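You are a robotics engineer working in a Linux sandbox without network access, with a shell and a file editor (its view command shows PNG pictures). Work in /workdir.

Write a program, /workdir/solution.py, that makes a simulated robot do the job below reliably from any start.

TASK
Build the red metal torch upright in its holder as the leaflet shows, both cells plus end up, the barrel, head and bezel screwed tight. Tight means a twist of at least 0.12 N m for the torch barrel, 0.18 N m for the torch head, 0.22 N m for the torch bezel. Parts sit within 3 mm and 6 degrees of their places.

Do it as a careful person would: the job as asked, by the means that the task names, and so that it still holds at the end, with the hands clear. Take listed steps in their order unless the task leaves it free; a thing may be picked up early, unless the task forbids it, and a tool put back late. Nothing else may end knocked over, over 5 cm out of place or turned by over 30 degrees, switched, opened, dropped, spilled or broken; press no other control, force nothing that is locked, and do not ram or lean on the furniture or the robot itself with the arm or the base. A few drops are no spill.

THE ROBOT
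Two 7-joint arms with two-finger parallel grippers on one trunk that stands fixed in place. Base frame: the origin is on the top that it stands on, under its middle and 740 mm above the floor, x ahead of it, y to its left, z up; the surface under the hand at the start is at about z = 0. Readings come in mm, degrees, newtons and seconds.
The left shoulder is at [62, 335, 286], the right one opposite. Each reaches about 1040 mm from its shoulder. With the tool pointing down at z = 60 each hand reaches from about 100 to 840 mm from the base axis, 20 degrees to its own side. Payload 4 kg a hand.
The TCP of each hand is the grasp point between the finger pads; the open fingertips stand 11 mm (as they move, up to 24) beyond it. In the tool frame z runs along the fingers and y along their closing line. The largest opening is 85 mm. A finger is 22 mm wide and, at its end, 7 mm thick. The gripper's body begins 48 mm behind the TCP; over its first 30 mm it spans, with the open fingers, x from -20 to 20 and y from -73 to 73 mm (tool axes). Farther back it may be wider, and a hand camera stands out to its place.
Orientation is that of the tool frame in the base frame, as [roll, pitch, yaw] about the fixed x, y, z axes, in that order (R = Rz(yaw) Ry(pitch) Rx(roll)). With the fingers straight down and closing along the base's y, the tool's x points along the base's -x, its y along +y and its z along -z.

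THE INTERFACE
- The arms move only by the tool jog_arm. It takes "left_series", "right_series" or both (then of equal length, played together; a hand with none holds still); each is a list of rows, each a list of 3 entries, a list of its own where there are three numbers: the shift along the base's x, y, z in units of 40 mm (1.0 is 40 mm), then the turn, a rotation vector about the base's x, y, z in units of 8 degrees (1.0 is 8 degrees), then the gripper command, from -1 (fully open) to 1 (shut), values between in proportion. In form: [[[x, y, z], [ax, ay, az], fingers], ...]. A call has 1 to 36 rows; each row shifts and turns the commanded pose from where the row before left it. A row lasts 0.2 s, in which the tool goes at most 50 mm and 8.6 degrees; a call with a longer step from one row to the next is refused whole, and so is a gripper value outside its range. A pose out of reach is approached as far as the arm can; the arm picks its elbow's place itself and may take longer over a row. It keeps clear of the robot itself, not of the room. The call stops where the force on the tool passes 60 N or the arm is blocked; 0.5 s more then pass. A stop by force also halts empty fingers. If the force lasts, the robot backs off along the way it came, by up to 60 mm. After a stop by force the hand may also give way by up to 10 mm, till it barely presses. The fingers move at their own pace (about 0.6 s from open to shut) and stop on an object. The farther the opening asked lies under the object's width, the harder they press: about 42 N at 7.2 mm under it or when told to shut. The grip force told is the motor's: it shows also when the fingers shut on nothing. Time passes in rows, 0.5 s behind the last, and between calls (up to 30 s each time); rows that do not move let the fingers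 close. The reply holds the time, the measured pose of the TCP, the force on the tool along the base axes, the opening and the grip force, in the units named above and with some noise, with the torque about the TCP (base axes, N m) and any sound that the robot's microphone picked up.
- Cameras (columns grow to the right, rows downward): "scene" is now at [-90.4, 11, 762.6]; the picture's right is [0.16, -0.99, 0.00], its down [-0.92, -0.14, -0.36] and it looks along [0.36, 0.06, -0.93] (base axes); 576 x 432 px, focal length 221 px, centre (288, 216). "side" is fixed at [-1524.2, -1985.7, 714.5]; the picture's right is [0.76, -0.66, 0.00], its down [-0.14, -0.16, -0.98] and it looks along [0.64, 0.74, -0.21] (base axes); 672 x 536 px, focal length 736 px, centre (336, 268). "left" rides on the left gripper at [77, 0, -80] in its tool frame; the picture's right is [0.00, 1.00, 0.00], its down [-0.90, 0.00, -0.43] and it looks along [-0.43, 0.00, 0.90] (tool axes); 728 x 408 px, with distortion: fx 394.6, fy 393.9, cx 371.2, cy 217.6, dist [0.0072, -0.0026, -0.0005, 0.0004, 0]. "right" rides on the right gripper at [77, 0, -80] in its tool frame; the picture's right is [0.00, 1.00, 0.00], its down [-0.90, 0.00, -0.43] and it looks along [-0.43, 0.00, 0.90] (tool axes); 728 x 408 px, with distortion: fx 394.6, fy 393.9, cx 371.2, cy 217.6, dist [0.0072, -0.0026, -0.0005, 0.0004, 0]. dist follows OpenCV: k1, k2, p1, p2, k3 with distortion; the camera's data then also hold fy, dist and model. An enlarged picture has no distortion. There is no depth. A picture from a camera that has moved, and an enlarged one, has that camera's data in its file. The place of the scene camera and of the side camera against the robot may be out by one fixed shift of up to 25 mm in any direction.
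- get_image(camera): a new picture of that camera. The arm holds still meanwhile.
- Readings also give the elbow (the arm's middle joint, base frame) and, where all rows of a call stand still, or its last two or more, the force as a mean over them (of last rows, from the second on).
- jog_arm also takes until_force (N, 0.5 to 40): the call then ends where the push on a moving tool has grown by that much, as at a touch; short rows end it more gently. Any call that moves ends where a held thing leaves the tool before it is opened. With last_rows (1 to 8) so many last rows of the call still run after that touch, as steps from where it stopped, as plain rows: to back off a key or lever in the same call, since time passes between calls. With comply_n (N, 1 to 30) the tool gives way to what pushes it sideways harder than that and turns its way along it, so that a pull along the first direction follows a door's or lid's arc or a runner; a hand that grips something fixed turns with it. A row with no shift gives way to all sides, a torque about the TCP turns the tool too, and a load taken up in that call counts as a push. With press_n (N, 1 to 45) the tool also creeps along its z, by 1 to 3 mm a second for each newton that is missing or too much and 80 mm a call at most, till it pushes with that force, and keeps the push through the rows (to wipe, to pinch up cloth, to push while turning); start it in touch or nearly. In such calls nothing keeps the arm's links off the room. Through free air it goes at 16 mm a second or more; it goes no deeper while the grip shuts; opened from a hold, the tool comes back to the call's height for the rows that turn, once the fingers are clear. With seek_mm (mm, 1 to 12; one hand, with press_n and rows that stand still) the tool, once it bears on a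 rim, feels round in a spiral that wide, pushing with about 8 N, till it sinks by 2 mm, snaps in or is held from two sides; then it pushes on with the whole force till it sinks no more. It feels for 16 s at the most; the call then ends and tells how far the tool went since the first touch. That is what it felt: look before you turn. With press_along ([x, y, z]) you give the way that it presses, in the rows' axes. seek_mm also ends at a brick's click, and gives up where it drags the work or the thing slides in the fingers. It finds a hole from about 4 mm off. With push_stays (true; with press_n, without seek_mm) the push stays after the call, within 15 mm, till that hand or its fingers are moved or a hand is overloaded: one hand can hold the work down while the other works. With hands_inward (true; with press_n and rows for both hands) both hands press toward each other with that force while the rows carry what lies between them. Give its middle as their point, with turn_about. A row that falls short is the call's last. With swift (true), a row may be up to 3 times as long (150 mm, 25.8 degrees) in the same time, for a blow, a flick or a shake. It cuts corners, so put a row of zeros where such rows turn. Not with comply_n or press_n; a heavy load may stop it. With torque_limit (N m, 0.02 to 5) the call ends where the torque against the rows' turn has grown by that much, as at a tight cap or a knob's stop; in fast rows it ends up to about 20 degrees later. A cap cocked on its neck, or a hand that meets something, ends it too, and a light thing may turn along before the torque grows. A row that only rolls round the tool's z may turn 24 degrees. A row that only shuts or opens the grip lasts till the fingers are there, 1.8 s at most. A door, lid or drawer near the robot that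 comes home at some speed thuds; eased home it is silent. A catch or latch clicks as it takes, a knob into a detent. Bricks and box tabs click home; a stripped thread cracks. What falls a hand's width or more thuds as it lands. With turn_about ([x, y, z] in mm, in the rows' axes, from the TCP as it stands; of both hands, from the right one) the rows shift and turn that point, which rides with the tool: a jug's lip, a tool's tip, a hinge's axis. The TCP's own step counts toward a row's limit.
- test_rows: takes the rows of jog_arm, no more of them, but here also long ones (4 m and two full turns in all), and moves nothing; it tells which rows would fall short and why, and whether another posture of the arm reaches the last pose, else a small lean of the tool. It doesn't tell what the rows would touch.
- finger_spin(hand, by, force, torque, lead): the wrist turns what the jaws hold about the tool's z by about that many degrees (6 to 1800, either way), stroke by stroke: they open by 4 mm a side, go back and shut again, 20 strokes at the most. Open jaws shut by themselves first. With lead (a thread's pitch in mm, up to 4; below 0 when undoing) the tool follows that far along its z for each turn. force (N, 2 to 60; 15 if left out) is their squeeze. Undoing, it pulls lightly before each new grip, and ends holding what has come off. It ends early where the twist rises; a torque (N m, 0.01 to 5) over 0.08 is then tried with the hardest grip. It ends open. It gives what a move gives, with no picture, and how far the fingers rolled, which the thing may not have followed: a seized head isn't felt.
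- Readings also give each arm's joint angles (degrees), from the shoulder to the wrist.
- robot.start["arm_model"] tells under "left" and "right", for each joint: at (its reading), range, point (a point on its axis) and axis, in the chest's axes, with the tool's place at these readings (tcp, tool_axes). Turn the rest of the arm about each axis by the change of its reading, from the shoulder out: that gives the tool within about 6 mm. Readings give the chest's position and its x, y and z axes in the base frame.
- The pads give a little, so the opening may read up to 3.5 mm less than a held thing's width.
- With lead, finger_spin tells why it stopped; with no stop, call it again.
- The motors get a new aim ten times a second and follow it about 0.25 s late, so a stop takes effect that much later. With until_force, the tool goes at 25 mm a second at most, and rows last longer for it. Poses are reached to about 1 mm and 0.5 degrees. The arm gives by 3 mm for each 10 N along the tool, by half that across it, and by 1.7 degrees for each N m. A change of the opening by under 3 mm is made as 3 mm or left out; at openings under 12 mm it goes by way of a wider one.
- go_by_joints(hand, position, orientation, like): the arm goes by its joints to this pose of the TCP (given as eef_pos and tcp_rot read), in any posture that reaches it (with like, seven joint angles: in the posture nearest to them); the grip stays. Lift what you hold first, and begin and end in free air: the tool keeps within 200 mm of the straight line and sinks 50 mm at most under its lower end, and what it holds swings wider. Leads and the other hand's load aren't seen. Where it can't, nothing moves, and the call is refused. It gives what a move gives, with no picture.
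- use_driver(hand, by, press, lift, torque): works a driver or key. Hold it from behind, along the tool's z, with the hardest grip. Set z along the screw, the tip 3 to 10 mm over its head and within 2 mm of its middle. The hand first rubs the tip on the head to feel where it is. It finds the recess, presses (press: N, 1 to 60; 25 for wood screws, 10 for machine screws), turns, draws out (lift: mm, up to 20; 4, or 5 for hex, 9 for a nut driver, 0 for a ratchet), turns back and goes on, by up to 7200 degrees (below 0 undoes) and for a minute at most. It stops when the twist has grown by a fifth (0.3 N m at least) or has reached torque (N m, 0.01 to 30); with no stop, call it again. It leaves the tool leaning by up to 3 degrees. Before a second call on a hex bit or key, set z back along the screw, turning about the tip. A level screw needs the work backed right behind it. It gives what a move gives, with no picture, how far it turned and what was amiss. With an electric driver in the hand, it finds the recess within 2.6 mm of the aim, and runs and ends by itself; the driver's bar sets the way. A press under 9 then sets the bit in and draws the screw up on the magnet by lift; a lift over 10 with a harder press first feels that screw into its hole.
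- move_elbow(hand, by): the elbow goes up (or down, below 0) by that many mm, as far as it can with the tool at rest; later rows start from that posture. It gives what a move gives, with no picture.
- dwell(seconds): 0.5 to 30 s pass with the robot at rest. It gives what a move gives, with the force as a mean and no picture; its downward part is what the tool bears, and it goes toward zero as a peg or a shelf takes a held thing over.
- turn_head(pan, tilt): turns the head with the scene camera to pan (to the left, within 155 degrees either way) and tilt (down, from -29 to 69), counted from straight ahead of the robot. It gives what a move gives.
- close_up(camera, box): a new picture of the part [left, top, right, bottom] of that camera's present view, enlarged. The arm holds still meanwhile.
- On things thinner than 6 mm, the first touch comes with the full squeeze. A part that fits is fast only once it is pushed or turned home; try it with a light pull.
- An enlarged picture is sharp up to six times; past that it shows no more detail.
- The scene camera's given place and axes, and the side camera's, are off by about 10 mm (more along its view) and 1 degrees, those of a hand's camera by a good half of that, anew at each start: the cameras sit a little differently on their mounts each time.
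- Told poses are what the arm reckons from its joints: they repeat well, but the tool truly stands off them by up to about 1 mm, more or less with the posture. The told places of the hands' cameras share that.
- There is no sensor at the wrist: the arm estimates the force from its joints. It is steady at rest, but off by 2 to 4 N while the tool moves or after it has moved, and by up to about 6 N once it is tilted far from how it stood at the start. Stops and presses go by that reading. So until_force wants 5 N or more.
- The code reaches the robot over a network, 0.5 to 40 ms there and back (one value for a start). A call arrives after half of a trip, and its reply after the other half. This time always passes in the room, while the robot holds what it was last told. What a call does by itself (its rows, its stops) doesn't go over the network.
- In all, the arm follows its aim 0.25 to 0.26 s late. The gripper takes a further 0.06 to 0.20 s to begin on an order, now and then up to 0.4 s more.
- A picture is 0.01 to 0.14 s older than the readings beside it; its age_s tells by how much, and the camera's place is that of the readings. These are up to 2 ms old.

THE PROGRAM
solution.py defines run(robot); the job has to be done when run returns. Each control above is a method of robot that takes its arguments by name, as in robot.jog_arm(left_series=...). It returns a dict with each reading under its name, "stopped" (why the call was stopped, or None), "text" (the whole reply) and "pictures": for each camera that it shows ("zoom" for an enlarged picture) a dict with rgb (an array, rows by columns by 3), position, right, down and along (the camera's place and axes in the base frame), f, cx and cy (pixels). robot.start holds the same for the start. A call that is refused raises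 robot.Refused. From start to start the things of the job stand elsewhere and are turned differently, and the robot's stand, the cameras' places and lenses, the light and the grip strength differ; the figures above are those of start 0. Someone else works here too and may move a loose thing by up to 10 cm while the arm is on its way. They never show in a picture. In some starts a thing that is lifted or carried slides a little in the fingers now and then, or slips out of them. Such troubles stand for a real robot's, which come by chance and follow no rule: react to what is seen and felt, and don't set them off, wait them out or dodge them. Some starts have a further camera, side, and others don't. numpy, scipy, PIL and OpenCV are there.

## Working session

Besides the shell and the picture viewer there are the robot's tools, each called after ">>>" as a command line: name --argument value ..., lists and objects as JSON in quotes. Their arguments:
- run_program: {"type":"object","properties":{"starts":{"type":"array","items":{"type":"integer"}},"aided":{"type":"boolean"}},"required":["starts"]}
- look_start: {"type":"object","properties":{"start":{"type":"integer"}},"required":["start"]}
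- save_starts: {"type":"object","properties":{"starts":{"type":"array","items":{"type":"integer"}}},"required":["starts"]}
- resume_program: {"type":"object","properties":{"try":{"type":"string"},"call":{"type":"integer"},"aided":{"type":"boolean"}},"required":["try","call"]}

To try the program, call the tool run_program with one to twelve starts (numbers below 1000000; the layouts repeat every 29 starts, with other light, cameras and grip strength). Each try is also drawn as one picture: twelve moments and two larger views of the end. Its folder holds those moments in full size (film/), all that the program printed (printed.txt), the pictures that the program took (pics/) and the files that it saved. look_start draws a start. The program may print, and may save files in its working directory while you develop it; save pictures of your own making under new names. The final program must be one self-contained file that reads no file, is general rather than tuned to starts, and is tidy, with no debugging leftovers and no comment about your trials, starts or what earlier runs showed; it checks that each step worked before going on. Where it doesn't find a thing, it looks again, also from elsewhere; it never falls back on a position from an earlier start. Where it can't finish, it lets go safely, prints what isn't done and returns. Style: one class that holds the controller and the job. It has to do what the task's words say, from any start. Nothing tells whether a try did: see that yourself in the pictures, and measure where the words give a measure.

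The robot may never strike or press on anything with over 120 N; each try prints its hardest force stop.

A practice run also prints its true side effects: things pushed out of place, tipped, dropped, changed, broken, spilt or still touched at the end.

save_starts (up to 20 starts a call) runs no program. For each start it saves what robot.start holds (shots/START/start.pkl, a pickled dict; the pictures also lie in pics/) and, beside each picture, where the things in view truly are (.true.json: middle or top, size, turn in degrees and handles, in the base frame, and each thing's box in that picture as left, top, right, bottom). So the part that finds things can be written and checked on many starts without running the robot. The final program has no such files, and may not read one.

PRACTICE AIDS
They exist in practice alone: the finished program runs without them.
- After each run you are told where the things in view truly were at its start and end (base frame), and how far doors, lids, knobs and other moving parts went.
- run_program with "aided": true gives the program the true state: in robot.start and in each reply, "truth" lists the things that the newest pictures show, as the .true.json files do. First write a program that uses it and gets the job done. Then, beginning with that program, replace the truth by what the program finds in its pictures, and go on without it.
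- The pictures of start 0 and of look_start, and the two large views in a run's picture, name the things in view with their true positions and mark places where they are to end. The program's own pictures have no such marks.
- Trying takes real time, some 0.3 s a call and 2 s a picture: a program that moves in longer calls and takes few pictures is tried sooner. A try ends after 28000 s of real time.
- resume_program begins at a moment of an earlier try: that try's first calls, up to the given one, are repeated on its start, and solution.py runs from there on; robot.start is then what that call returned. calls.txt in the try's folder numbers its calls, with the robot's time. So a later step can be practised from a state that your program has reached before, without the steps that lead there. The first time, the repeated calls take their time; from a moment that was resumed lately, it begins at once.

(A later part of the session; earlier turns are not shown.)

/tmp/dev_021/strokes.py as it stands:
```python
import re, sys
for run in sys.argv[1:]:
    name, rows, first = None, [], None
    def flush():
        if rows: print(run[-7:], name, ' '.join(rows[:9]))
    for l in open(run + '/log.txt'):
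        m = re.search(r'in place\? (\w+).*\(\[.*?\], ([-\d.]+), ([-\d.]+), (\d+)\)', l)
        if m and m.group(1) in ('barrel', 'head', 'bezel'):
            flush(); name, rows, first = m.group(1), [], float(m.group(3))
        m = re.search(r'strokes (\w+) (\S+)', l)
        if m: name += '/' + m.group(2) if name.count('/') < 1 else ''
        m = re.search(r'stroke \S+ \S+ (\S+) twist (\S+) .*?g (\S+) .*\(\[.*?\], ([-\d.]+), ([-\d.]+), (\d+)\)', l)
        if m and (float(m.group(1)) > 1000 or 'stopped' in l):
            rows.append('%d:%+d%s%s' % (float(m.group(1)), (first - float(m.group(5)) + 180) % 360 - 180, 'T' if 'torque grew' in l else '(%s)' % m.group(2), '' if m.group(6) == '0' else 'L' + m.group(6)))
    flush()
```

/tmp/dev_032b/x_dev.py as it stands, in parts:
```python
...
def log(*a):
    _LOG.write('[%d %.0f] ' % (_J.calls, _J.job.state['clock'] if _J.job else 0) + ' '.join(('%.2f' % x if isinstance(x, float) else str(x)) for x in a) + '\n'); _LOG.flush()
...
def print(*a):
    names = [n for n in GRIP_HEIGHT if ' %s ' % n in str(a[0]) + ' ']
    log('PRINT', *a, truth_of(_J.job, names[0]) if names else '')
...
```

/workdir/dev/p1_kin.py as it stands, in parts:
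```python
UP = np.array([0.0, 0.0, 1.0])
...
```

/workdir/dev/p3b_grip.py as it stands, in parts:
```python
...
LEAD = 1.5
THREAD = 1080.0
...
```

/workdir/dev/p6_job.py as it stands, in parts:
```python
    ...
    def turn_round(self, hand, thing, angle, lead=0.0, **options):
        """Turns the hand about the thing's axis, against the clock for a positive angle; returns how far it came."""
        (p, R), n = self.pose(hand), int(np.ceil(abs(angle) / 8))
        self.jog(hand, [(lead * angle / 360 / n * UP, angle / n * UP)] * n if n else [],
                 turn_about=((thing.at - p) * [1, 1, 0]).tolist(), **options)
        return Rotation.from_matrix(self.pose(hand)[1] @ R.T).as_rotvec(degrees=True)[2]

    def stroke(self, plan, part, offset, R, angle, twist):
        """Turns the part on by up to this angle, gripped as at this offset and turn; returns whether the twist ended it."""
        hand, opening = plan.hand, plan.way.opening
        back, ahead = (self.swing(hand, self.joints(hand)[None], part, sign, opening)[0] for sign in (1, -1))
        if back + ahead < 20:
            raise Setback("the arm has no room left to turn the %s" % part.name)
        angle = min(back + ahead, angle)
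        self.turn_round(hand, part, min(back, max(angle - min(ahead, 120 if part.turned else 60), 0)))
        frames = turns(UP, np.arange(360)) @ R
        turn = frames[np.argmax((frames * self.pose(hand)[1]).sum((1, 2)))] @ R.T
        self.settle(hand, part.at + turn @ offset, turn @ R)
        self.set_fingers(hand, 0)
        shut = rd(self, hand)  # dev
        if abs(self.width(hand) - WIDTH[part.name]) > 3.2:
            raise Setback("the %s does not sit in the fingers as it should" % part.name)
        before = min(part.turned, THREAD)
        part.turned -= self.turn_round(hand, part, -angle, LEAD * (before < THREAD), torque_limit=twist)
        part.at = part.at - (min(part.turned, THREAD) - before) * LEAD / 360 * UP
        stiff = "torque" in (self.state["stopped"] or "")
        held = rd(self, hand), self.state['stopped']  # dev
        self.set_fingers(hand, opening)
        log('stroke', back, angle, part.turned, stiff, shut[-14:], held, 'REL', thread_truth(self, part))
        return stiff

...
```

```bash
cd /workdir/runs; echo == 130; awk '/ plan lens/ {p=1} p' 037_start130/log.txt | grep -v "guess\|checkpoint\|torque grew" | cut -c1-235 | tail -42
```

```text
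== 130
[815 1267] plan lens left 36 6.44 76.45 seat
[823 1289]    measure lens [-0.8  -2.8   0.28] lean 0.0 fit 0.87 like 2.12
[828 1292]    measure lens [-0.31  0.3   0.21] lean 0.0 fit 1.00 like 2.12
[833 1300] gripped lens p [140.9  36.8  28.6] F [-1.7 -0.7  1.2] T [ 0.1  -0.36 -0.17] w 43.6 g 18.2
[834 1300]    in hand [ 0.09 -0.28  0.51] [ 0.   -0.03  0.  ] fit 0.89 43.60
[836 1302]    in hand [-0.51 -0.07  0.01] [ 0.   -0.08  0.  ] fit 0.90 43.60
[839 1305]    in hand [-0.15  0.5  -0.16] [-0.   -0.11 -0.  ] fit 0.87 43.60
[840 1305]    measure reflector [-0.04  0.05  0.33] lean 0.0 fit 0.91 like 2.10
[844 1308]    in hand [-0.17  0.71 -0.04] [-0.   -0.06 -0.  ] fit 0.89 43.60
[848 1313] lowered lens [ 174.61 -331.32  175.84] p [ 180.5 -325.1  204.2] F [0.7 0.9 3.7] T [ 0.12 -0.03 -0.05] w 43.6 g 18.0
[852 1316]    measure lens [ 0.31 -0.75  1.  ] lean 3.0 fit 0.94 like 1.36
[853 1316] in place? lens [ 0.31 -0.75  1.  ] [([175.0, -330.0], 175.0, -27.0, 1)]
[853 1316] plan bezel left 36 6.94 73.17 seat
[856 1322]    measure bezel [ 0.6  -2.31  0.27] lean 0.0 fit 0.68 like 1.35
[861 1325]    measure bezel [-0.56  1.26  0.29] lean 0.0 fit 0.66 like 1.71
[866 1334] gripped bezel p [ 121.6 -118.8   27.7] F [-2.7 -0.7  1.5] T [ 0.23 -0.46 -0.13] w 51.2 g 43.9
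[867 1334]    in hand [ 0.41 -0.06  0.08] [-0.01 -0.47 -0.01] fit 0.72 51.20
[869 1335]    in hand [-0.12  0.01  0.21] [-0.01  0.03 -0.01] fit 0.72 51.20
[871 1338]    in hand [-0.12  0.31  0.31] [-0.01  0.36 -0.01] fit 0.91 51.20
[872 1338]    measure lens [-0.2  -0.27  0.59] lean 0.0 fit 0.90 like 1.36
[876 1341]    in hand [-0.43  0.43  0.57] [-0.01  0.4  -0.  ] fit 0.95 51.20
[880 1348] lowered bezel [ 174.53 -330.42  172.19] p [ 180.  -325.1  200. ] F [0.3 0.4 3.4] T [ 0.15  0.04 -0.17] w 51.2 g 44.3
[884 1351]    measure bezel [ 0.09  0.5  -0.97] lean 0.4 fit 0.92 like 1.57
[885 1351] in place? bezel [ 0.09  0.5  -0.97] [([175.0, -330.0], 172.0, -160.0, 0)]
[886 1351] strokes right 48 130.00 102.75 REL +0/+32/+0
[894 1371]    measure bezel [ 0.37  2.26 -0.16] lean 0.0 fit 0.88 like 1.41
[899 1374]    measure bezel [-0.78  0.44 -0.69] lean 0.0 fit 0.94 like 1.90
[931 1423] stroke 100.00 50 322.47 False  w 50.8 g 43.5 ('p [ 177.1 -335.5  191.4] F [-0.5  0.3 -2.3] T [ 0.4  -0.16  0.18] w 50.8 g 43.5', None) REL 
[938 1432] stroke 120.00 50 372.56 False  w 50.4 g 42.9 ('p [ 176.5 -335.2  191. ] F [-0.1 -1.  -1.8] T [ 0.49 -0.1   0.06] w 50.4 g 44.0', None) REL 
[945 1440] stroke 120.00 50 422.66 False  w 50.8 g 43.9 ('p [ 177.4 -335.5  190.5] F [-0.1  0.2 -0.6] T [ 0.15 -0.36  0.02] w 50.8 g 43.3', None) REL 
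[952 1449] stroke 120.00 50 472.38 False  w 51.2 g 43.6 ('p [ 177.1 -334.6  189.9] F [-1.6 -2.2  0.4] T [ 0.04 -0.23  0.  ] w 51.2 g 43.3', None) REL 
[959 1458] stroke 120.00 50 522.23 False  w 51.2 g 43.6 ('p [ 177.7 -335.6  189.6] F [ 0.7 -0.2  0.6] T [ 0.23 -0.57 -0.18] w 51.2 g 43.7', None) REL 
[963 1462]    measure bezel [-0.58 -0.07 -0.7 ] lean 0.5 fit 0.89 like 1.50
[963 1462] home? [-0.21  2.19  1.62] 0.49
[966 1472] END []
```

```bash
cd /workdir/runs; echo == 139; awk '/ plan barrel/ {p=1} p' 037_start139/log.txt | grep -v "guess\|checkpoint\|torque grew\|in hand" | cut -c1-235 | head -48
```

```text
== 139
[118 292] plan barrel left 89.79 69.60 232.56 [216. -72.  -0.]
[127 344]    measure barrel [-0.63 -1.76  0.93] lean 89.8 fit 0.89 like 1.91
[130 351]    measure barrel [-0.24  0.41  1.58] lean 89.8 fit 0.86 like 1.74
[135 356] gripped barrel p [  48.2 -197.8   33.4] F [-0.5  1.4  0.8] T [-0.06 -0.13  0.1 ] w 32.4 g 41.4
[147 381] set down barrel [216.26 -71.78   3.4 ] p [233.8 -61.7  73. ] F [-1.6 -0.5  0.7] T [ 0.09 -0.01  0.3 ] w 32.0 g 39.9
[149 383] plan barrel right 36 88.94 77.94 seat
[158 407]    measure barrel [ 3.18  3.39 -0.34] lean 0.0 fit 0.47 like -0.39
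[160 407] PRINT the barrel is not where it was [([219.0, -70.0], 0.0, 44.0, 0)]
[169 430]    study barrel [218.79 -69.08   0.04] [2.79 2.92 0.04] lean 0.1 fit 0.77 like 0.28 [([219.0, -70.0], 0.0, 44.0, 0)]
[169 430] plan barrel right 36 88.94 70.99 seat
[172 437]    measure barrel [ 0.74  0.02 -0.12] lean 0.0 fit 0.57 like -0.75
[177 441]    measure barrel [ 0.1  -0.98 -0.42] lean 0.0 fit 0.59 like -0.23
[182 448] gripped barrel p [214.1 -60.9 111.7] F [-0.9 -1.6 -0.7] T [-0.12 -0.39 -0.04] w 32.4 g 40.9
[189 454] PRINT the barrel has slid in the fingers [([218.0, -330.0], 66.0, -76.0, 1)]
[196 471] set down barrel [ 280.56 -600.38    3.37] p [ 285.3 -592.   115.2] F [ 0.2 -1.3  2.5] T [ 0.03 -0.22 -0.11] w 32.0 g 40.6
[198 474] plan barrel right 36 88.94 76.49 seat
[201 477]    measure barrel [ 1.11 -0.14  0.23] lean 0.0 fit 0.59 like -0.48
[206 480]    measure barrel [-0.7  -0.18 -0.92] lean 0.0 fit 0.70 like -0.41
[211 489] gripped barrel p [ 286.2 -593.   112. ] F [-0.4 -0.4  1.6] T [ 0.02 -0.18 -0.25] w 32.0 g 41.2
[217 494]    measure cap [ 0.67  1.23 -0.65] lean 0.0 fit 0.99 like 1.30
[227 505] lowered barrel [ 175.76 -329.89   34.45] p [ 185.2 -329.8  146.3] F [ 1.4 -1.6  3.8] T [-0.21 -0.06 -0.01] w 32.0 g 40.0
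[231 508]    measure barrel [ 0.4   0.3  -0.94] lean 0.3 fit 0.68 like 0.88
[232 508] in place? barrel [ 0.4   0.3  -0.94] [([175.0, -329.0], 35.0, -79.0, 0)]
[233 508] strokes right 48 170.00 80.32 REL +0
[236 513]    measure barrel [ 0.95  2.16 -0.02] lean 0.0 fit 0.64 like 1.18
[241 516]    measure barrel [-0.85 -0.6   0.38] lean 0.0 fit 0.63 like 1.49
[270 556] stroke 110.00 50 243.88 False  w 32.8 g 40.6 ('p [ 179.  -337.5  139.4] F [ 3.  -1.   0.7] T [-0.4   0.45  0.79] w 32.8 g 40.5', None) REL 
[277 564] stroke 120.00 50 293.73 False  w 32.4 g 40.6 ('p [ 179.3 -337.1  140.2] F [ 3.1 -1.4  1.6] T [-0.25  0.39  0.56] w 32.4 g 40.6', None) REL 
[284 572] stroke 120.00 50 344.18 False  w 32.0 g 41.1 ('p [ 177.9 -337.1  139.8] F [ 6.1 -1.6  1.2] T [-0.12  0.37  0.62] w 32.0 g 41.3', None) REL 
[291 581] stroke 120.00 50 394.21 False  w 32.4 g 41.2 ('p [ 178.5 -337.2  139.2] F [ 2.6 -1.8  2. ] T [-0.21  0.27  0.49] w 32.4 g 41.1', None) REL 
[298 590] stroke 120.00 50 444.58 False  w 32.8 g 40.7 ('p [ 178.8 -337.1  139.4] F [ 4.1 -1.5  0.2] T [0.16 0.38 0.67] w 32.8 g 40.8', None) REL 
[303 595]    measure barrel [-0.35 -1.11  0.08] lean 0.4 fit 0.79 like 1.14
[303 595] home? [0.6  1.05 2.73] 0.39
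[311 616]    study barrel [ 175.69 -329.49   31.85] [-0.24 -1.41 -0.8 ] lean 0.2 fit 0.62 like 1.41 [([175.0, -330.0], 33.0, -163.0, 0)]
[311 616] plan cell right 36 41.94 70.15 seat
[314 621]    measure cell [ 0.42  0.42 -0.3 ] lean 0.0 fit 0.81 like 1.78
[319 625]    measure cell [-0.05 -0.19 -0.46] lean 0.0 fit 0.95 like 2.08
[324 633] gripped cell p [ 259.3 -469.5   65.2] F [ 1.8  2.3 -0.5] T [-0.46  0.01  0.23] w 25.6 g 41.0
[331 638]    measure barrel [0.53 1.21 0.58] lean 0.0 fit 0.67 like 0.82
[341 655] lowered cell [ 175.08 -329.72  108.97] p [ 184.1 -332.1  174.3] F [ 1.8 -1.1  4.3] T [ 0.1  -0.06  0.09] w 25.6 g 41.2
[345 659]    measure cell [-0.36  0.03  1.4 ] lean 0.7 fit 0.46 like -1.20
[346 659] in place? cell [-0.36  0.03  1.4 ] [([176.0, -329.0], 39.0, 18.0, 0), ([159.0, -542.0], 0.0, -85.0, 0)]
[346 659] plan cell right 36 41.94 74.78 seat
[350 665]    measure cell [ 0.79 -1.56 -0.5 ] lean 0.0 fit 0.84 like 1.68
[355 668]    measure cell [ 0.01 -0.26  0.51] lean 0.0 fit 0.90 like 2.05
[359 675] gripped cell p [ 151.7 -543.1   65.3] F [ 0.3 -0.9 -0.1] T [-0.21 -0.06  0.21] w 25.6 g 40.8
[366 681] PRINT the cell has slid in the fingers [([176.0, -329.0], 39.0, 18.0, 0), ([228.0, -360.0], 173.0, 51.0, 1)]
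[373 698] set down cell [ 263.6  -296.08   -0.04] p [ 273.3 -298.1   65.2] F [2.4 1.5 3. ] T [-0.31  0.15  0.33] w 25.6 g 40.8
```

```bash
cd /workdir/runs; grep "stroke" 037_start139/log.txt | head -5 | cut -c1-330; grep "stroke" 037_start130/log.txt | cut -c1-200 | sed 's/(.p //; s/w [0-9. ]*g [0-9.]*//g; s/the torque against the turn/TQ/' | cut -c1-150; cat /workdir/dev/strokes.py
```

```text
[233 508] strokes right 48 170.00 80.32 REL +0
[252 531] stroke 60.00 120.00 45.25 True  w 32.0 g 40.4 ('p [ 183.1 -322.5  139.9] F [ 0.3 -1.9  2.5] T [ 0.23 -0.32 -0.4 ] w 32.0 g 40.2', 'stopped in row 7 (right hand): the torque grew by the amount asked; the commanded pose is now the measured one') REL 
[258 539] stroke 40.00 120.00 129.88 True  w 32.0 g 40.6 ('p [ 182.3 -334.5  140.8] F [2.7 0.2 0. ] T [0.05 0.3  0.39] w 32.0 g 40.3', 'stopped in row 12 (right hand): the torque grew by the amount asked; the commanded pose is now the measured one') REL 
[264 549] stroke 120.00 120.00 193.76 True  w 32.4 g 40.8 ('p [ 184.2 -332.8  139.5] F [1.7 0.1 1.9] T [-0.14  0.12  0.21] w 32.4 g 40.6', 'stopped in row 9 (right hand): the torque grew by the amount asked; the commanded pose is now the measured one') REL 
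[270 556] stroke 110.00 50 243.88 False  w 32.8 g 40.6 ('p [ 179.  -337.5  139.4] F [ 3.  -1.   0.7] T [-0.4   0.45  0.79] w 32.8 g 40.5', None) REL 
[258 580] strokes right 48 170.00 80.32 REL +0
[277 603] stroke 60.00 120.00 119.93 False   [ 183.1 -334.2  140.7] F [-0.1 -1.9 -1.9] T [ 0.06 -0.26 -0.27] ', None) REL 
[284 612] stroke 120.00 120.00 179.15 True   [ 184.1 -333.3  140.1] F [-1.8 -1.4 -0.8] T [ 0.34 -0.09 -0.39] ', 'stopped in row 8 (right hand): the to
[291 623] stroke 110.00 120.00 237.35 True   [ 184.2 -331.2  139.5] F [-1.5 -1.8 -1.5] T [ 0.45 -0.06 -0.39] ', 'stopped in row 8 (right hand): the to
[298 632] stroke 100.00 120.00 313.01 True   [ 183.4 -334.5  138.9] F [-1.5 -1.1 -0.9] T [ 0.37 -0.08 -0.28] ', 'stopped in row 10 (right hand): the t
[304 638] stroke 120.00 50 363.44 False   [ 176.6 -337.2  139.2] F [-1.3 -1.4 -1.2] T [ 0.26 -0.22 -0.07] ', None) REL 
[311 647] stroke 120.00 50 413.76 False   [ 176.9 -338.6  139.4] F [-1.5 -1.6 -0.8] T [ 0.21 -0.18  0.02] ', None) REL 
[318 655] stroke 120.00 50 463.88 False   [ 176.5 -337.5  138.4] F [-0.3 -0.6 -0.8] T [ 0.43 -0.09  0.2 ] ', None) REL 
[325 663] stroke 120.00 50 514.01 False   [ 176.3 -337.2  138.2] F [-0.4 -1.4 -1. ] T [ 0.27 -0.31 -0.01] ', None) REL 
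[332 672] stroke 120.00 50 564.31 False   [ 175.7 -337.6  138.3] F [-1.  -0.7 -0.9] T [ 0.2  -0.17  0.04] ', None) REL 
[515 918] strokes right 36 100.00 86.06 REL -159/+0
[534 940] stroke 30.00 90.00 89.90 False   [ 176.2 -334.2  178.8] F [ 0.3 -0.9 -1.1] T [ 0.25 -0.39  0.03] ', None) REL 
[541 951] stroke 100.00 100.00 149.93 True   [ 180.1 -332.3  178.3] F [-2.2  0.6  0.1] T [-0.05 -0.35 -0.15] ', 'stopped in row 9 (right hand): the to
[548 962] stroke 60.00 100.00 249.70 False   [ 175.7 -334.5  176.6] F [0.8 0.4 0. ] T [ 0.33 -0.62  0.03] ', None) REL 
[555 974] stroke 100.00 100.00 344.59 True   [ 177.  -334.9  177.3] F [-0.4  0.5 -0.8] T [ 0.22 -0.25  0.04] ', 'stopped in row 13 (right hand): the t
[562 985] stroke 90.00 90.00 399.47 True   [ 180.5 -331.8  176.8] F [-1.6 -0.6 -1.8] T [ 0.36 -0.09 -0.38] ', 'stopped in row 8 (right hand): the torq
[569 996] stroke 60.00 100.00 499.52 False   [ 175.8 -333.6  177.2] F [-0.2  0.4  0. ] T [ 0.13 -0.42 -0.2 ] ', None) REL 
[576 1007] stroke 90.00 90.00 589.78 False   [ 175.3 -334.5  176. ] F [-1.7 -0.1 -1.3] T [ 0.28 -0.34 -0.15] ', None) REL 
[583 1018] stroke 90.00 90.00 653.85 True   [ 179.3 -333.3  175.8] F [-2.1 -0.1 -2. ] T [ 0.41 -0.36 -0.03] ', 'stopped in row 9 (right hand): the tor
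[590 1028] stroke 70.00 90.00 743.66 False   [ 177.1 -335.1  175. ] F [-0.8 -0.9 -1.1] T [ 0.31 -0.42 -0.1 ] ', None) REL 
[597 1040] stroke 90.00 100.00 814.20 True   [ 178.8 -333.7  174.4] F [-1.4  0.3 -1.2] T [ 0.12 -0.13 -0.12] ', 'stopped in row 11 (right hand): the t
[604 1051] stroke 70.00 90.00 904.11 True   [ 176.6 -334.4  175.3] F [-0.1  1.1 -0.9] T [ 0.11 -0.21  0.16] ', 'stopped in row 12 (right hand): the to
[611 1062] stroke 90.00 90.00 994.00 False   [ 176.7 -334.3  174. ] F [ 2.6 -1.  -1.3] T [ 0.5  -0.36 -0.03] ', None) REL 
[619 1072] stroke 90.00 76.00 1067.83 True   [ 177.3 -334.2  174.2] F [-1.1  0.4 -0.8] T [ 0.13 -0.36 -0.02] ', 'stopped in row 10 (right hand): the t
[627 1080] stroke 90.00 40.00 1108.17 False   [ 175.4 -333.9  174.2] F [ 0.3  0.5 -1.7] T [ 0.29 -0.01  0.15] ', None) REL -25/-109
[635 1089] stroke 100.00 40.00 1148.21 False   [ 176.1 -334.8  174.2] F [ 0.6 -0.2 -1.2] T [ 0.36 -0.53 -0.04] ', None) REL -25/-69
[643 1097] stroke 100.00 40.00 1188.43 False   [ 176.5 -334.   173.6] F [ 0.3 -1.4 -1.5] T [ 0.35 -0.33  0.08] ', None) REL -24/-30
[651 1105] stroke 100.00 40.00 1228.84 False   [ 176.5 -335.4  173.4] F [ 1.7 -0.7 -0.1] T [ 0.49 -0.34  0.15] ', None) REL -24/+10
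[659 1113] stroke 100.00 40.00 1268.66 False   [ 176.4 -333.8  172.8] F [-1.7 -0.3 -0.9] T [ 0.34 -0.4  -0.05] ', None) REL -24/+50
[667 1121] stroke 90.00 40.00 1298.24 True   [ 177.4 -335.2  173.8] F [-1.6  0.3 -2.4] T [ 0.28 -0.23 -0.02] ', 'stopped in row 5 (right hand): the to
[675 1129] stroke 90.00 40.00 1338.21 False   [ 176.6 -334.5  173.5] F [-1.5 -1.6  0.3] T [ 0.34 -0.52 -0.03] ', None) REL -24/+119
[679 1131] strokes right 36 100.00 90.28 REL -24/+119
[696 1149] stroke 40.00 40.00 1378.09 False   [ 177.8 -333.8  173.9] F [-0.8 -1.5 -0.6] T [ 0.36 -0.16  0.  ] ', None) REL -24/+159
[704 1156] stroke 80.00 40.00 1418.36 False   [ 176.6 -334.5  173.6] F [-0.8 -0.3 -1.4] T [ 0.37 -0.23  0.01] ', None) REL -24/-161
[712 1164] stroke 100.00 40.00 1458.60 False   [ 175.9 -334.1  173.4] F [ 1.   0.3 -0.9] T [ 0.44 -0.27  0.15] ', None) REL -25/-121
[720 1172] stroke 100.00 40.00 1498.69 False   [ 175.7 -334.1  174. ] F [ 0.  -0.9 -2.3] T [ 0.42 -0.2   0.09] ', None) REL -24/-82
[728 1181] stroke 100.00 40.00 1537.67 True   [ 176.5 -333.7  173.9] F [-0.7 -0.5 -0.2] T [ 0.05 -0.29 -0.01] ', 'stopped in row 5 (right hand): the t
[736 1189] stroke 100.00 40.00 1577.46 False   [ 176.4 -334.7  173.6] F [-0.3 -0.4 -1.5] T [ 0.39 -0.09 -0.01] ', None) REL -24/-5
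[742 1195] stroke 100.00 40.00 1598.54 True   [ 177.8 -333.1  173.8] F [-0.9  0.3 -0.9] T [ 0.15 -0.26 -0.03] ', 'stopped in row 4 (right hand): the t
[750 1204] stroke 80.00 50 1637.17 True   [ 177.2 -334.4  173.9] F [-1.  -0.8 -0.8] T [ 0.28 -0.17  0.03] ', 'stopped in row 6 (right hand): the torqu
[758 1212] stroke 90.00 50 1656.19 True   [ 178.5 -333.2  173.6] F [-1.3 -1.1 -1.6] T [ 0.3  -0.04 -0.19] ', 'stopped in row 5 (right hand): the torqu
[766 1218] stroke 70.00 50 1664.65 True   [ 179.3 -331.7  173.7] F [-1.5 -0.7 -0.3] T [ 0.18 -0.33 -0.14] ', 'stopped in row 3 (right hand): the torqu
[774 1225] stroke 50.00 50 1673.03 True   [ 179.5 -332.5  174.7] F [-1.8 -1.  -1.7] T [ 0.1  -0.25 -0.25] ', 'stopped in row 3 (right hand): the torqu
[782 1232] stroke 60.00 50 1685.19 True   [ 179.8 -332.3  174.2] F [-2.3 -1.4 -1.1] T [ 0.17 -0.24 -0.33] ', 'stopped in row 4 (right hand): the torqu
[886 1351] strokes right 48 130.00 102.75 REL +0/+32/+0
[910 1391] stroke 80.00 120.00 95.72 True   [ 180.1 -334.1  191.4] F [-1.5 -1.8 -0.4] T [ 0.17 -0.29 -0.33] ', 'stopped in row 13 (right hand): the to
[917 1402] stroke 100.00 120.00 173.80 True   [ 181.3 -333.1  191.3] F [-1.4 -0.7 -2. ] T [ 0.34 -0.01 -0.33] ', 'stopped in row 11 (right hand): the 
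[924 1414] stroke 80.00 120.00 272.40 True   [ 179.8 -334.9  192. ] F [-2.4  0.2 -0.3] T [ 0.14 -0.4  -0.28] ', 'stopped in row 13 (right hand): the t
[931 1423] stroke 100.00 50 322.47 False   [ 177.1 -335.5  191.4] F [-0.5  0.3 -2.3] T [ 0.4  -0.16  0.18] ', None) REL 
[938 1432] stroke 120.00 50 372.56 False   [ 176.5 -335.2  191. ] F [-0.1 -1.  -1.8] T [ 0.49 -0.1   0.06] ', None) REL 
[945 1440] stroke 120.00 50 422.66 False   [ 177.4 -335.5  190.5] F [-0.1  0.2 -0.6] T [ 0.15 -0.36  0.02] ', None) REL 
[952 1449] stroke 120.00 50 472.38 False   [ 177.1 -334.6  189.9] F [-1.6 -2.2  0.4] T [ 0.04 -0.23  0.  ] ', None) REL 
[959 1458] stroke 120.00 50 522.23 False   [ 177.7 -335.6  189.6] F [ 0.7 -0.2  0.6] T [ 0.23 -0.57 -0.18] ', None) REL 
import re, sys
for run in sys.argv[1:]:
    name=None; rows=[]
    def flush():
        if rows: print(run[-7:], name, ' '.join(rows))
    for l in open(run + '/log.txt'):
        m = re.search(r'in place\? (\w+)', l)
        if m and m.group(1) in ('barrel', 'head', 'bezel'):
            flush(); name, rows = m.group(1), []
        m = re.search(r'strokes (\w+) (\S+)', l)
        if m and name and '/' not in name: name += '/' + m.group(2)
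        m = re.search(r'stroke \S+ \S+ (\S+) (True|False) .*?g ([\d.]+) .*REL ?(.*)', l)
        if m and (float(m.group(1)) > 1040 or m.group(2) == 'True'):
            if not rows: name = str(name) + ' g' + m.group(3)
            last = m.group(4)
            rows.append('%d%s:%s' % (float(m.group(1)), 'T' if m.group(2) == 'True' else '', last.split('/')[-1]))
    flush(); print('   final', last)
```

```bash
cd /workdir/runs; cat > /workdir/dev/stops.py <<'E'
import re,sys,glob,collections
import numpy as np
early=[];tight=[];homes=collections.defaultdict(list);free_end=[]
for run in sys.argv[1:]:
    name=None;prev=0;prel=None;hist=[]
    for l in open(run+'/log.txt'):
        m=re.search(r'in place\? (barrel|head|bezel)',l)
        if m: name,prev,prel,hist=m.group(1),0,None,[]
        m=re.search(r'stroke (\S+) (\S+) (\S+) (True|False) .*?g ([\d.]+) .*REL ?(.*)',l)
        if m:
            ang,t,st,g,rel=float(m[2]),float(m[3]),m[4]=='True',float(m[5]),m[6].split('/')[-1]
            d=t-prev;prev=t;rel=int(rel) if rel.strip() else None
            hist.append((t,d,st,rel,m[2]=='50'))
            if st and t<1000 and m[2]!='50': early.append((run[-3:],name,round(t),round(d)))
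        m=re.search(r'home\? \[ *(\S+) +(\S+) +(\S+) *\]',l)
        if m and hist:
            ev=[h for h in hist if not h[4]]; fm=[h for h in hist if h[4]]
            print(run[:3],run[-3:],name,'g%.0f'%g,'ev end %.0f'%ev[-1][0],' '.join('%.0f%s'%(h[1],'T'*h[2]) for h in ev[-3:]),'| firm',' '.join('%.0f%s'%(h[1],'T'*h[2]) for h in fm[-5:]),'| rel',ev[-1][3],fm[-1][3],'z',m[3])
print('early',early)
E
python3 /workdir/dev/stops.py 032* 037* | cut -c1-1500 | awk '{printf "%s%s", $0, (NR%1?"   ":"\n")}'
```

```text
032 105 barrel g44 ev end 1098 17T 3T 8T | firm 50 50 50 10T 50 | rel -1 0 z 2.
032 105 head g44 ev end 1112 109 33T 8T | firm 28T 7T 7T 30T 6T | rel 23 27 z -0.84
032 105 bezel g44 ev end 1098 110 4T 24T | firm 10T 15T 6T 42T 7T | rel 14 27 z 0.51
032 106 barrel g39 ev end 1100 111 18T 12T | firm 30T 50 49 49 50 | rel 3 3 z 0.96
032 106 head g39 ev end 1102 110 25T 8T | firm 30T 25T 22T 21T 49 | rel 20 22 z -0.3
032 106 bezel g39 ev end 1117 109 16T 31T | firm 49 9T 12T 11T 12T | rel 13 21 z 0.1
032 107 barrel g40 ev end 1096 110 17T 9T | firm 49 50 12T 49 50 | rel 0 1 z 2.
032 107 head g40 ev end 1109 111 32T 8T | firm 26T 20T 32T 29T 10T | rel 25 26 z -0.23
032 107 bezel g40 ev end 1101 5T 18T 9T | firm 8T 22T 7T 9T 6T | rel 17 26 z -0.53
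032 109 barrel g39 ev end 1102 109 26T 6T | firm 49 49 15T 49 50 | rel 0 1 z -0.77
032 109 head g39 ev end 1103 110 27T 6T | firm 12T 12T 26T 5T 8T | rel 19 26 z 0.3
032 109 bezel g38 ev end 1098 110 8T 19T | firm 12T 10T 13T 11T 8T | rel 9 24 z 0.1
032 111 barrel g39 ev end 1102 19T 4T 10T | firm 49 50 49 49 49 | rel -1 0 z 2.
032 111 head g38 ev end 1106 110 30T 6T | firm 26T 29T 6T 10T 7T | rel 21 33 z -0.11
032 111 bezel g38 ev end 1100 110 25T 5T | firm 10T 10T 15T 18T 8T | rel 15 23 z 0.1
032 112 barrel g32 ev end 1103 15T 9T 9T | firm 49 49 49 49 49 | rel 0 0 z -0.02
032 112 head g33 ev end 1121 111 26T 25T | firm 9T 11T 9T 12T 9T | rel 25 33 z 0.25
032 112 bezel g33 ev end 1107 110 21T 16T | firm 14T 14T 20T 25T 19T | rel 11 23 z -0.02
032 113 barrel g42 ev end 1103 15T 6T 12T | firm 21T 50 21T 22T 21T | rel 1 1 z 1.93
032 113 head g42 ev end 1124 40 4T 11T | firm 28T 16T 15T 22T 20T | rel 22 36 z -0.46
032 115 barrel g24 ev end 1106 109 30T 7T | firm 50 50 50 50 50 | rel 0 -1 z 1.97
032 119 barrel g36 ev end 1098 109 8T 20T | firm 49 49 49 50 50 | rel 1 1 z 1.87
032 119 head g36 ev end 1104 110 27T 7T | firm 14T 12T 10T 10T 41T | rel 17 23 z -0.29
032 119 bezel g36 ev end 1107 110 12T 26T | firm 10T 19T 22T 19T 4T | rel 13 22 z 0.09
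032 123 barrel g31 ev end 1111 109 20T 22T | firm 50 50 50 50 49 | rel 0 0 z 1.3
032 123 head g31 ev end 1103 110 27T 6T | firm 41T 9T 17T 49 23T | rel 21 30 z -0.02
032 123 bezel g31 ev end 1110 111 16T 25T | firm 14T 14T 17T 10T 17T | rel 16 21 z 0.1
032 124 barrel g34 ev end 1100 109 17T 13T | firm 49 49 50 49 49 | rel -2 -1 z -0.99
032 124 head g33 ev end 1107 109 29T 8T | firm 17T 13T 10T 11T 12T | rel 16 24 z -0.68
032 124 bezel g33 ev end 1105 110 29T 6T | firm 9T 8T 9T 21T 16T | rel 20 23 z 0.18
032 128 barrel g23 ev end 1151 20T 39 22T | firm 50 50 50 50 50 | rel 0 1 z -1.46
032 128 head g22 ev end 1156 3T 39 4T | firm 50 49 49 49 50 | rel 19 24 z -0.51
032 128 bezel g22 ev end 1104 2T 22T 11T | firm 49 50 50 50 50 | rel -11 16 z -0.2
037 130 barrel g44 ev end 313 59T 58T 76T | firm 50 50 50 50 50 | rel None None z 1.57
037 130 head g44 ev end 1599 39T 40 21T | firm 39T 19T 8T 8T 12T | rel 10 33 z -0.16
037 130 bezel g44 ev end 272 96T 78T 99T | firm 50 50 50 50 50 | rel None None z 1.62
037 131 barrel g24 ev end 1146 39 15T 21T | firm 49 50 50 50 50 | rel 0 0 z 0.16
037 131 head g24 ev end 1118 109 35T 14T | firm 49 49 24T 50 50 | rel 17 26 z -0.46
037 131 bezel g24 ev end 1096 6T 10T 10T | firm 49 49 49 49 49 | rel -10 17 z -0.13
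037 132 barrel g27 ev end 1132 21T 40 2T | firm 49 49 50 50 49 | rel 0 1 z 2.65
037 132 head g27 ev end 1107 109 31T 6T | firm 48T 49 49 49 49 | rel 18 20 z 0.3
037 132 bezel g27 ev end 1115 109 32T 13T | firm 25T 22T 49 49 2T | rel 16 20 z 0.18
037 133 barrel g36 ev end 1097 110 25T 3T | firm 50 50 49 49 50 | rel -1 -1 z -0.34
037 133 head g36 ev end 1119 110 35T 14T | firm 26T 5T 30T 49 11T | rel 14 30 z -0.65
037 133 bezel g36 ev end 1108 110 10T 28T | firm 15T 5T 49 2T 23T | rel 11 22 z -0.67
037 134 barrel g31 ev end 1106 110 19T 17T | firm 49 49 49 50 50 | rel 0 0 z 2.3
037 134 head g32 ev end 1122 39 3T 10T | firm 49 16T 10T 49 49 | rel 13 28 z -0.74
037 134 bezel g32 ev end 1097 109 21T 6T | firm 12T 49 12T 40T 9T | rel 18 19 z 0.12
037 135 barrel g30 ev end 1140 40 17T 14T | firm 49 50 29T 50 49 | rel -1 0 z -0.02
037 135 head g30 ev end 1110 110 33T 7T | firm 44T 49 49 49 49 | rel 20 21 z -0.3
037 135 bezel g30 ev end 1116 110 31T 15T | firm 49 21T 22T 50 50 | rel 17 17 z 0.11
037 136 barrel g26 ev end 1101 110 19T 12T | firm 49 50 50 50 50 | rel -2 1 z 1.04
037 136 head g27 ev end 1106 109 31T 5T | firm 17T 49 49 49 49 | rel 19 20 z 0.2
037 136 bezel g26 ev end 1106 110 11T 25T | firm 49 4T 50 50 16T | rel 10 20 z 0.22
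037 137 barrel g35 ev end 1104 15T 6T 13T | firm 42T 50 49 49 49 | rel -2 1 z 0.2
037 138 barrel g27 ev end 1100 110 17T 13T | firm 49 50 50 50 49 | rel -1 0 z -1.25
037 138 head g28 ev end 1114 110 39T 4T | firm 36T 15T 49 10T 8T | rel 23 29 z 0.37
037 138 bezel g28 ev end 1095 110 13T 12T | firm 42T 32T 33T 26T 10T | rel -9 19 z 0.23
037 139 barrel g41 ev end 194 45T 85T 64T | firm 50 50 50 50 50 | rel None None z 2.73
037 140 barrel g45 ev end 1098 110 16T 12T | firm 50 12T 50 34T 49 | rel 0 -1 z 0.15
037 140 head g44 ev end 1110 109 32T 8T | firm 28T 7T 27T 8T 31T | rel 23 26 z -0.69
037 140 bezel g45 ev end 1099 110 24T 5T | firm 21T 5T 11T 12T 12T | rel 14 23 z -0.11
037 141 barrel g40 ev end 1114 18T 4T 23T | firm 49 49 49 50 49 | rel 0 0 z 0.89
037 141 head g39 ev end 1111 110 31T 10T | firm 30T 7T 8T 27T 31T | rel 17 23 z 0.25
037 141 bezel g39 ev end 1114 110 11T 33T | firm 5T 7T 15T 12T 17T | rel 16 23 z 0.18
early [('130', 'barrel', 179, 59), ('130', 'barrel', 237, 58), ('130', 'barrel', 313, 76), ('130', 'head', 150, 60), ('130', 'head', 345, 95), ('130', 'head', 399, 55), ('130', 'head', 654, 64), ('130', 'head', 814, 71), ('130', 'head', 904, 90), ('130', 'bezel', 96, 96), ('130', 'bezel', 174, 78), ('130', 'bezel', 272, 99), ('139', 'barrel', 45, 45), ('139', 'barrel', 130, 85), ('139', 'barrel', 194, 64)]
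```

```bash
cd /workdir/dev; python3 - <<'E'
def sub(f,a,b):
    s=open(f).read(); assert s.count(a)==1,(f,a,s.count(a)); open(f,'w').write(s.replace(a,b))
sub('p6_job.py','''        """Turns the part on by up to this angle, gripped as at this offset and turn; returns whether the twist ended it."""
''','''        """Turns the part on by up to this angle, gripped as at this offset and turn; returns whether the twist ended it.

        A joint that turns back in a long stroke feels like a twist too, so far up the thread only an early stop counts."""
''')
sub('p6_job.py','''        before = min(part.turned, THREAD)
        part.turned -= self.turn_round(hand, part, -angle, LEAD * (before < THREAD), torque_limit=twist)
        part.at = part.at - (min(part.turned, THREAD) - before) * LEAD / 360 * UP
        stiff = "torque" in (self.state["stopped"] or "")
''','''        left = max(THREAD - part.turned, 0)
        came = -self.turn_round(hand, part, -angle, LEAD * (left > 0), torque_limit=twist)
        part.turned, part.at = part.turned + came, part.at - min(came, left) * LEAD / 360 * UP
        stiff = "torque" in (self.state["stopped"] or "") and (came < 25 or came > left - 20)
''')
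E
cd ../runs; echo == 137; awk '/ plan head/ {p=1} p' 037_start137/log.txt | grep -v "guess\|checkpoint\|torque grew\|in hand\|new place" | cut -c1-190 | head -50
```

```text
== 137
[474 830] plan head right 12 22.21 52.31 seat
[477 835]    measure head [-0. -0. -0.] lean 0.0 fit 0.00 like -2.54
[479 835] PRINT the head is not where it was [([96.0, 168.0], 0.0, -103.0, 0)]
[489 855]    study head [140.5  217.43   6.68] [ -8.24 -16.2    6.68] lean 3.4 fit 0.05 like -2.35 [([96.0, 168.0], 0.0, -103.0, 0)]
[505 887]    study head [ 96.67 168.03  -0.16] [ 2.8   1.79 -0.16] lean 0.1 fit 0.75 like 1.24 [([96.0, 168.0], 0.0, -103.0, 0)]
[505 887] plan head right 0 21.00 10.96 seat
[514 906]    measure head [-1.5  -0.11  0.36] lean 0.0 fit 0.95 like 1.24
[519 909]    measure head [0.41 0.41 0.62] lean 0.0 fit 0.73 like 0.78
[524 918] gripped head p [ 95.5 167.8  43.3] F [0.6 0.7 1.6] T [-0.05 -0.03  0.3 ] w 46.0 g 34.5
[526 919] !! jog_arm ['stopped in row 5 (right hand): the held thing left the tool; the commanded pose is now the measured one']
[528 919] PRINT the head has slid in the fingers [([108.0, 88.0], 2.0, 110.0, 166)]
[534 935] set down head [103.61 152.05  -4.8 ] p [103.7 152.   38.4] F [ 0.9 -0.2  2.7] T [0.05 0.25 0.18] w 0.0 g 27.7
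[552 972]    study head [110.57  92.31  41.91] [-9.84 21.31 23.14] lean 175.5 fit 0.43 like 0.64 [([110.0, 87.0], -3.0, 111.0, 163)]
[583 1072]    study head [110.78  91.66  42.06] [ -4.83 -13.42  23.29] lean 176.4 fit 0.41 like 0.55 [([110.0, 87.0], -3.0, 111.0, 163)]
[612 1168]    study head [129.48  23.64 139.52] [3.83 3.39 0.02] lean 0.6 fit 0.18 like -1.17 [([110.0, 87.0], -3.0, 111.0, 163)]
[628 1202]    study head [118.16  97.88  18.61] [ 5.44 -9.63 -0.16] lean 80.4 fit 0.17 like 0.82 [([110.0, 87.0], -3.0, 111.0, 163)]
[687 1372]    study head [119.64  24.6  140.05] [-6.    4.35  0.55] lean 1.8 fit 0.14 like -1.73 [([110.0, 87.0], -3.0, 111.0, 163)]
[705 1410]    study head [111.51  90.93  42.32] [ -0.05 -13.76  23.56] lean 177.4 fit 0.41 like 0.44 [([110.0, 87.0], -3.0, 111.0, 163)]
[762 1559] PRINT the head is nowhere to be seen [([110.0, 87.0], -3.0, 111.0, 163)]
[778 1594]    study head [112.9   78.84  43.58] [ 15.71 -23.79  24.81] lean 178.6 fit 0.26 like 0.93 [([110.0, 87.0], -3.0, 111.0, 163)]
[809 1684]    study head [110.99  90.96  43.66] [14.72 -5.75 24.89] lean 177.9 fit 0.50 like 0.39 [([110.0, 87.0], -3.0, 111.0, 163)]
[844 1792]    study head [123.48  16.81 138.75] [-2.17 -3.44 -0.75] lean 0.3 fit 0.17 like -1.25 [([110.0, 87.0], -3.0, 111.0, 163)]
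[861 1831]    study head [108.71  86.57  46.51] [0.98 4.27 4.51] lean 176.8 fit 0.24 like 0.86 [([110.0, 87.0], -3.0, 111.0, 163)]
[918 1991]    study head [128.39  17.52 138.08] [ 2.75 -2.74 -1.42] lean 0.2 fit 0.15 like -1.45 [([110.0, 87.0], -3.0, 111.0, 163)]
[938 2034]    study head [112.25  76.62  42.52] [  3.64 -24.17  23.76] lean 177.5 fit 0.27 like 0.90 [([110.0, 87.0], -3.0, 111.0, 163)]
[1000 2194] PRINT the head is nowhere to be seen [([110.0, 87.0], -3.0, 111.0, 163)]
[1016 2228]    study head [110.03  90.19  43.95] [ -3.45 -16.56  25.18] lean 179.8 fit 0.36 like 0.84 [([110.0, 87.0], -3.0, 111.0, 163)]
[1048 2333]    study head [111.91  80.43  43.04] [  3.13 -15.33  24.27] lean 178.7 fit 0.20 like 0.77 [([110.0, 87.0], -3.0, 111.0, 163)]
[1086 2437]    study head [121.1   17.29 146.61] [-4.54 -2.96  7.11] lean 1.2 fit 0.20 like -1.19 [([110.0, 87.0], -3.0, 111.0, 163)]
[1104 2475]    study head [110.62  92.14  40.72] [ -0.45 -12.2   21.95] lean 177.2 fit 0.33 like 0.40 [([110.0, 87.0], -3.0, 111.0, 163)]
[1158 2618]    study head [122.72  31.5  142.61] [-2.93 11.25  3.11] lean 1.9 fit 0.10 like -1.48 [([110.0, 87.0], -3.0, 111.0, 163)]
[1175 2648]    study head [110.68  91.58  43.62] [18.61 -2.56 24.85] lean 177.5 fit 0.37 like 0.75 [([110.0, 87.0], -3.0, 111.0, 163)]
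[1181 2686] PRINT go_by_joints was refused: it found no way there; nothing moved 
[1182 2686] PRINT go_by_joints was refused: it found no way there; nothing moved 
[1183 2686] PRINT go_by_joints was refused: it found no way there; nothing moved 
[1183 2686] PRINT the left arm is not let through 
[1238 2810] PRINT the head is nowhere to be seen [([110.0, 87.0], -3.0, 111.0, 163)]
[1254 2849]    study head [129.46  88.59  20.21] [ 27.71 -13.9    1.44] lean 82.0 fit 0.21 like 0.82 [([110.0, 87.0], -3.0, 111.0, 163)]
[1281 2935]    study head [102.49  80.89  41.44] [-23.58 -12.84  22.68] lean 177.9 fit 0.21 like 0.72 [([110.0, 87.0], -3.0, 111.0, 163)]
[1312 3025]    study head [114.39  18.2  139.47] [-11.26  -2.05  -0.02] lean 0.3 fit 0.18 like -0.96 [([110.0, 87.0], -3.0, 111.0, 163)]
[1361 3129]    study head [111.99  78.31  43.62] [ -3.11 -19.65  24.86] lean 178.5 fit 0.24 like 0.94 [([110.0, 87.0], -3.0, 111.0, 163)]
[1402 3251]    study head [118.66  15.28 139.82] [-6.98 -4.97  0.32] lean 2.0 fit 0.12 like -1.17 [([110.0, 87.0], -3.0, 111.0, 163)]
[1418 3292]    study head [110.54  91.83  42.45] [  7.09 -15.08  23.69] lean 177.9 fit 0.31 like 0.81 [([110.0, 87.0], -3.0, 111.0, 163)]
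[1472 3432] PRINT the head is nowhere to be seen [([110.0, 87.0], -3.0, 111.0, 163)]
[1474 3438] END ['fitting the head', 'fitting the reflector', 'fitting the lens', 'fitting the bezel']
```

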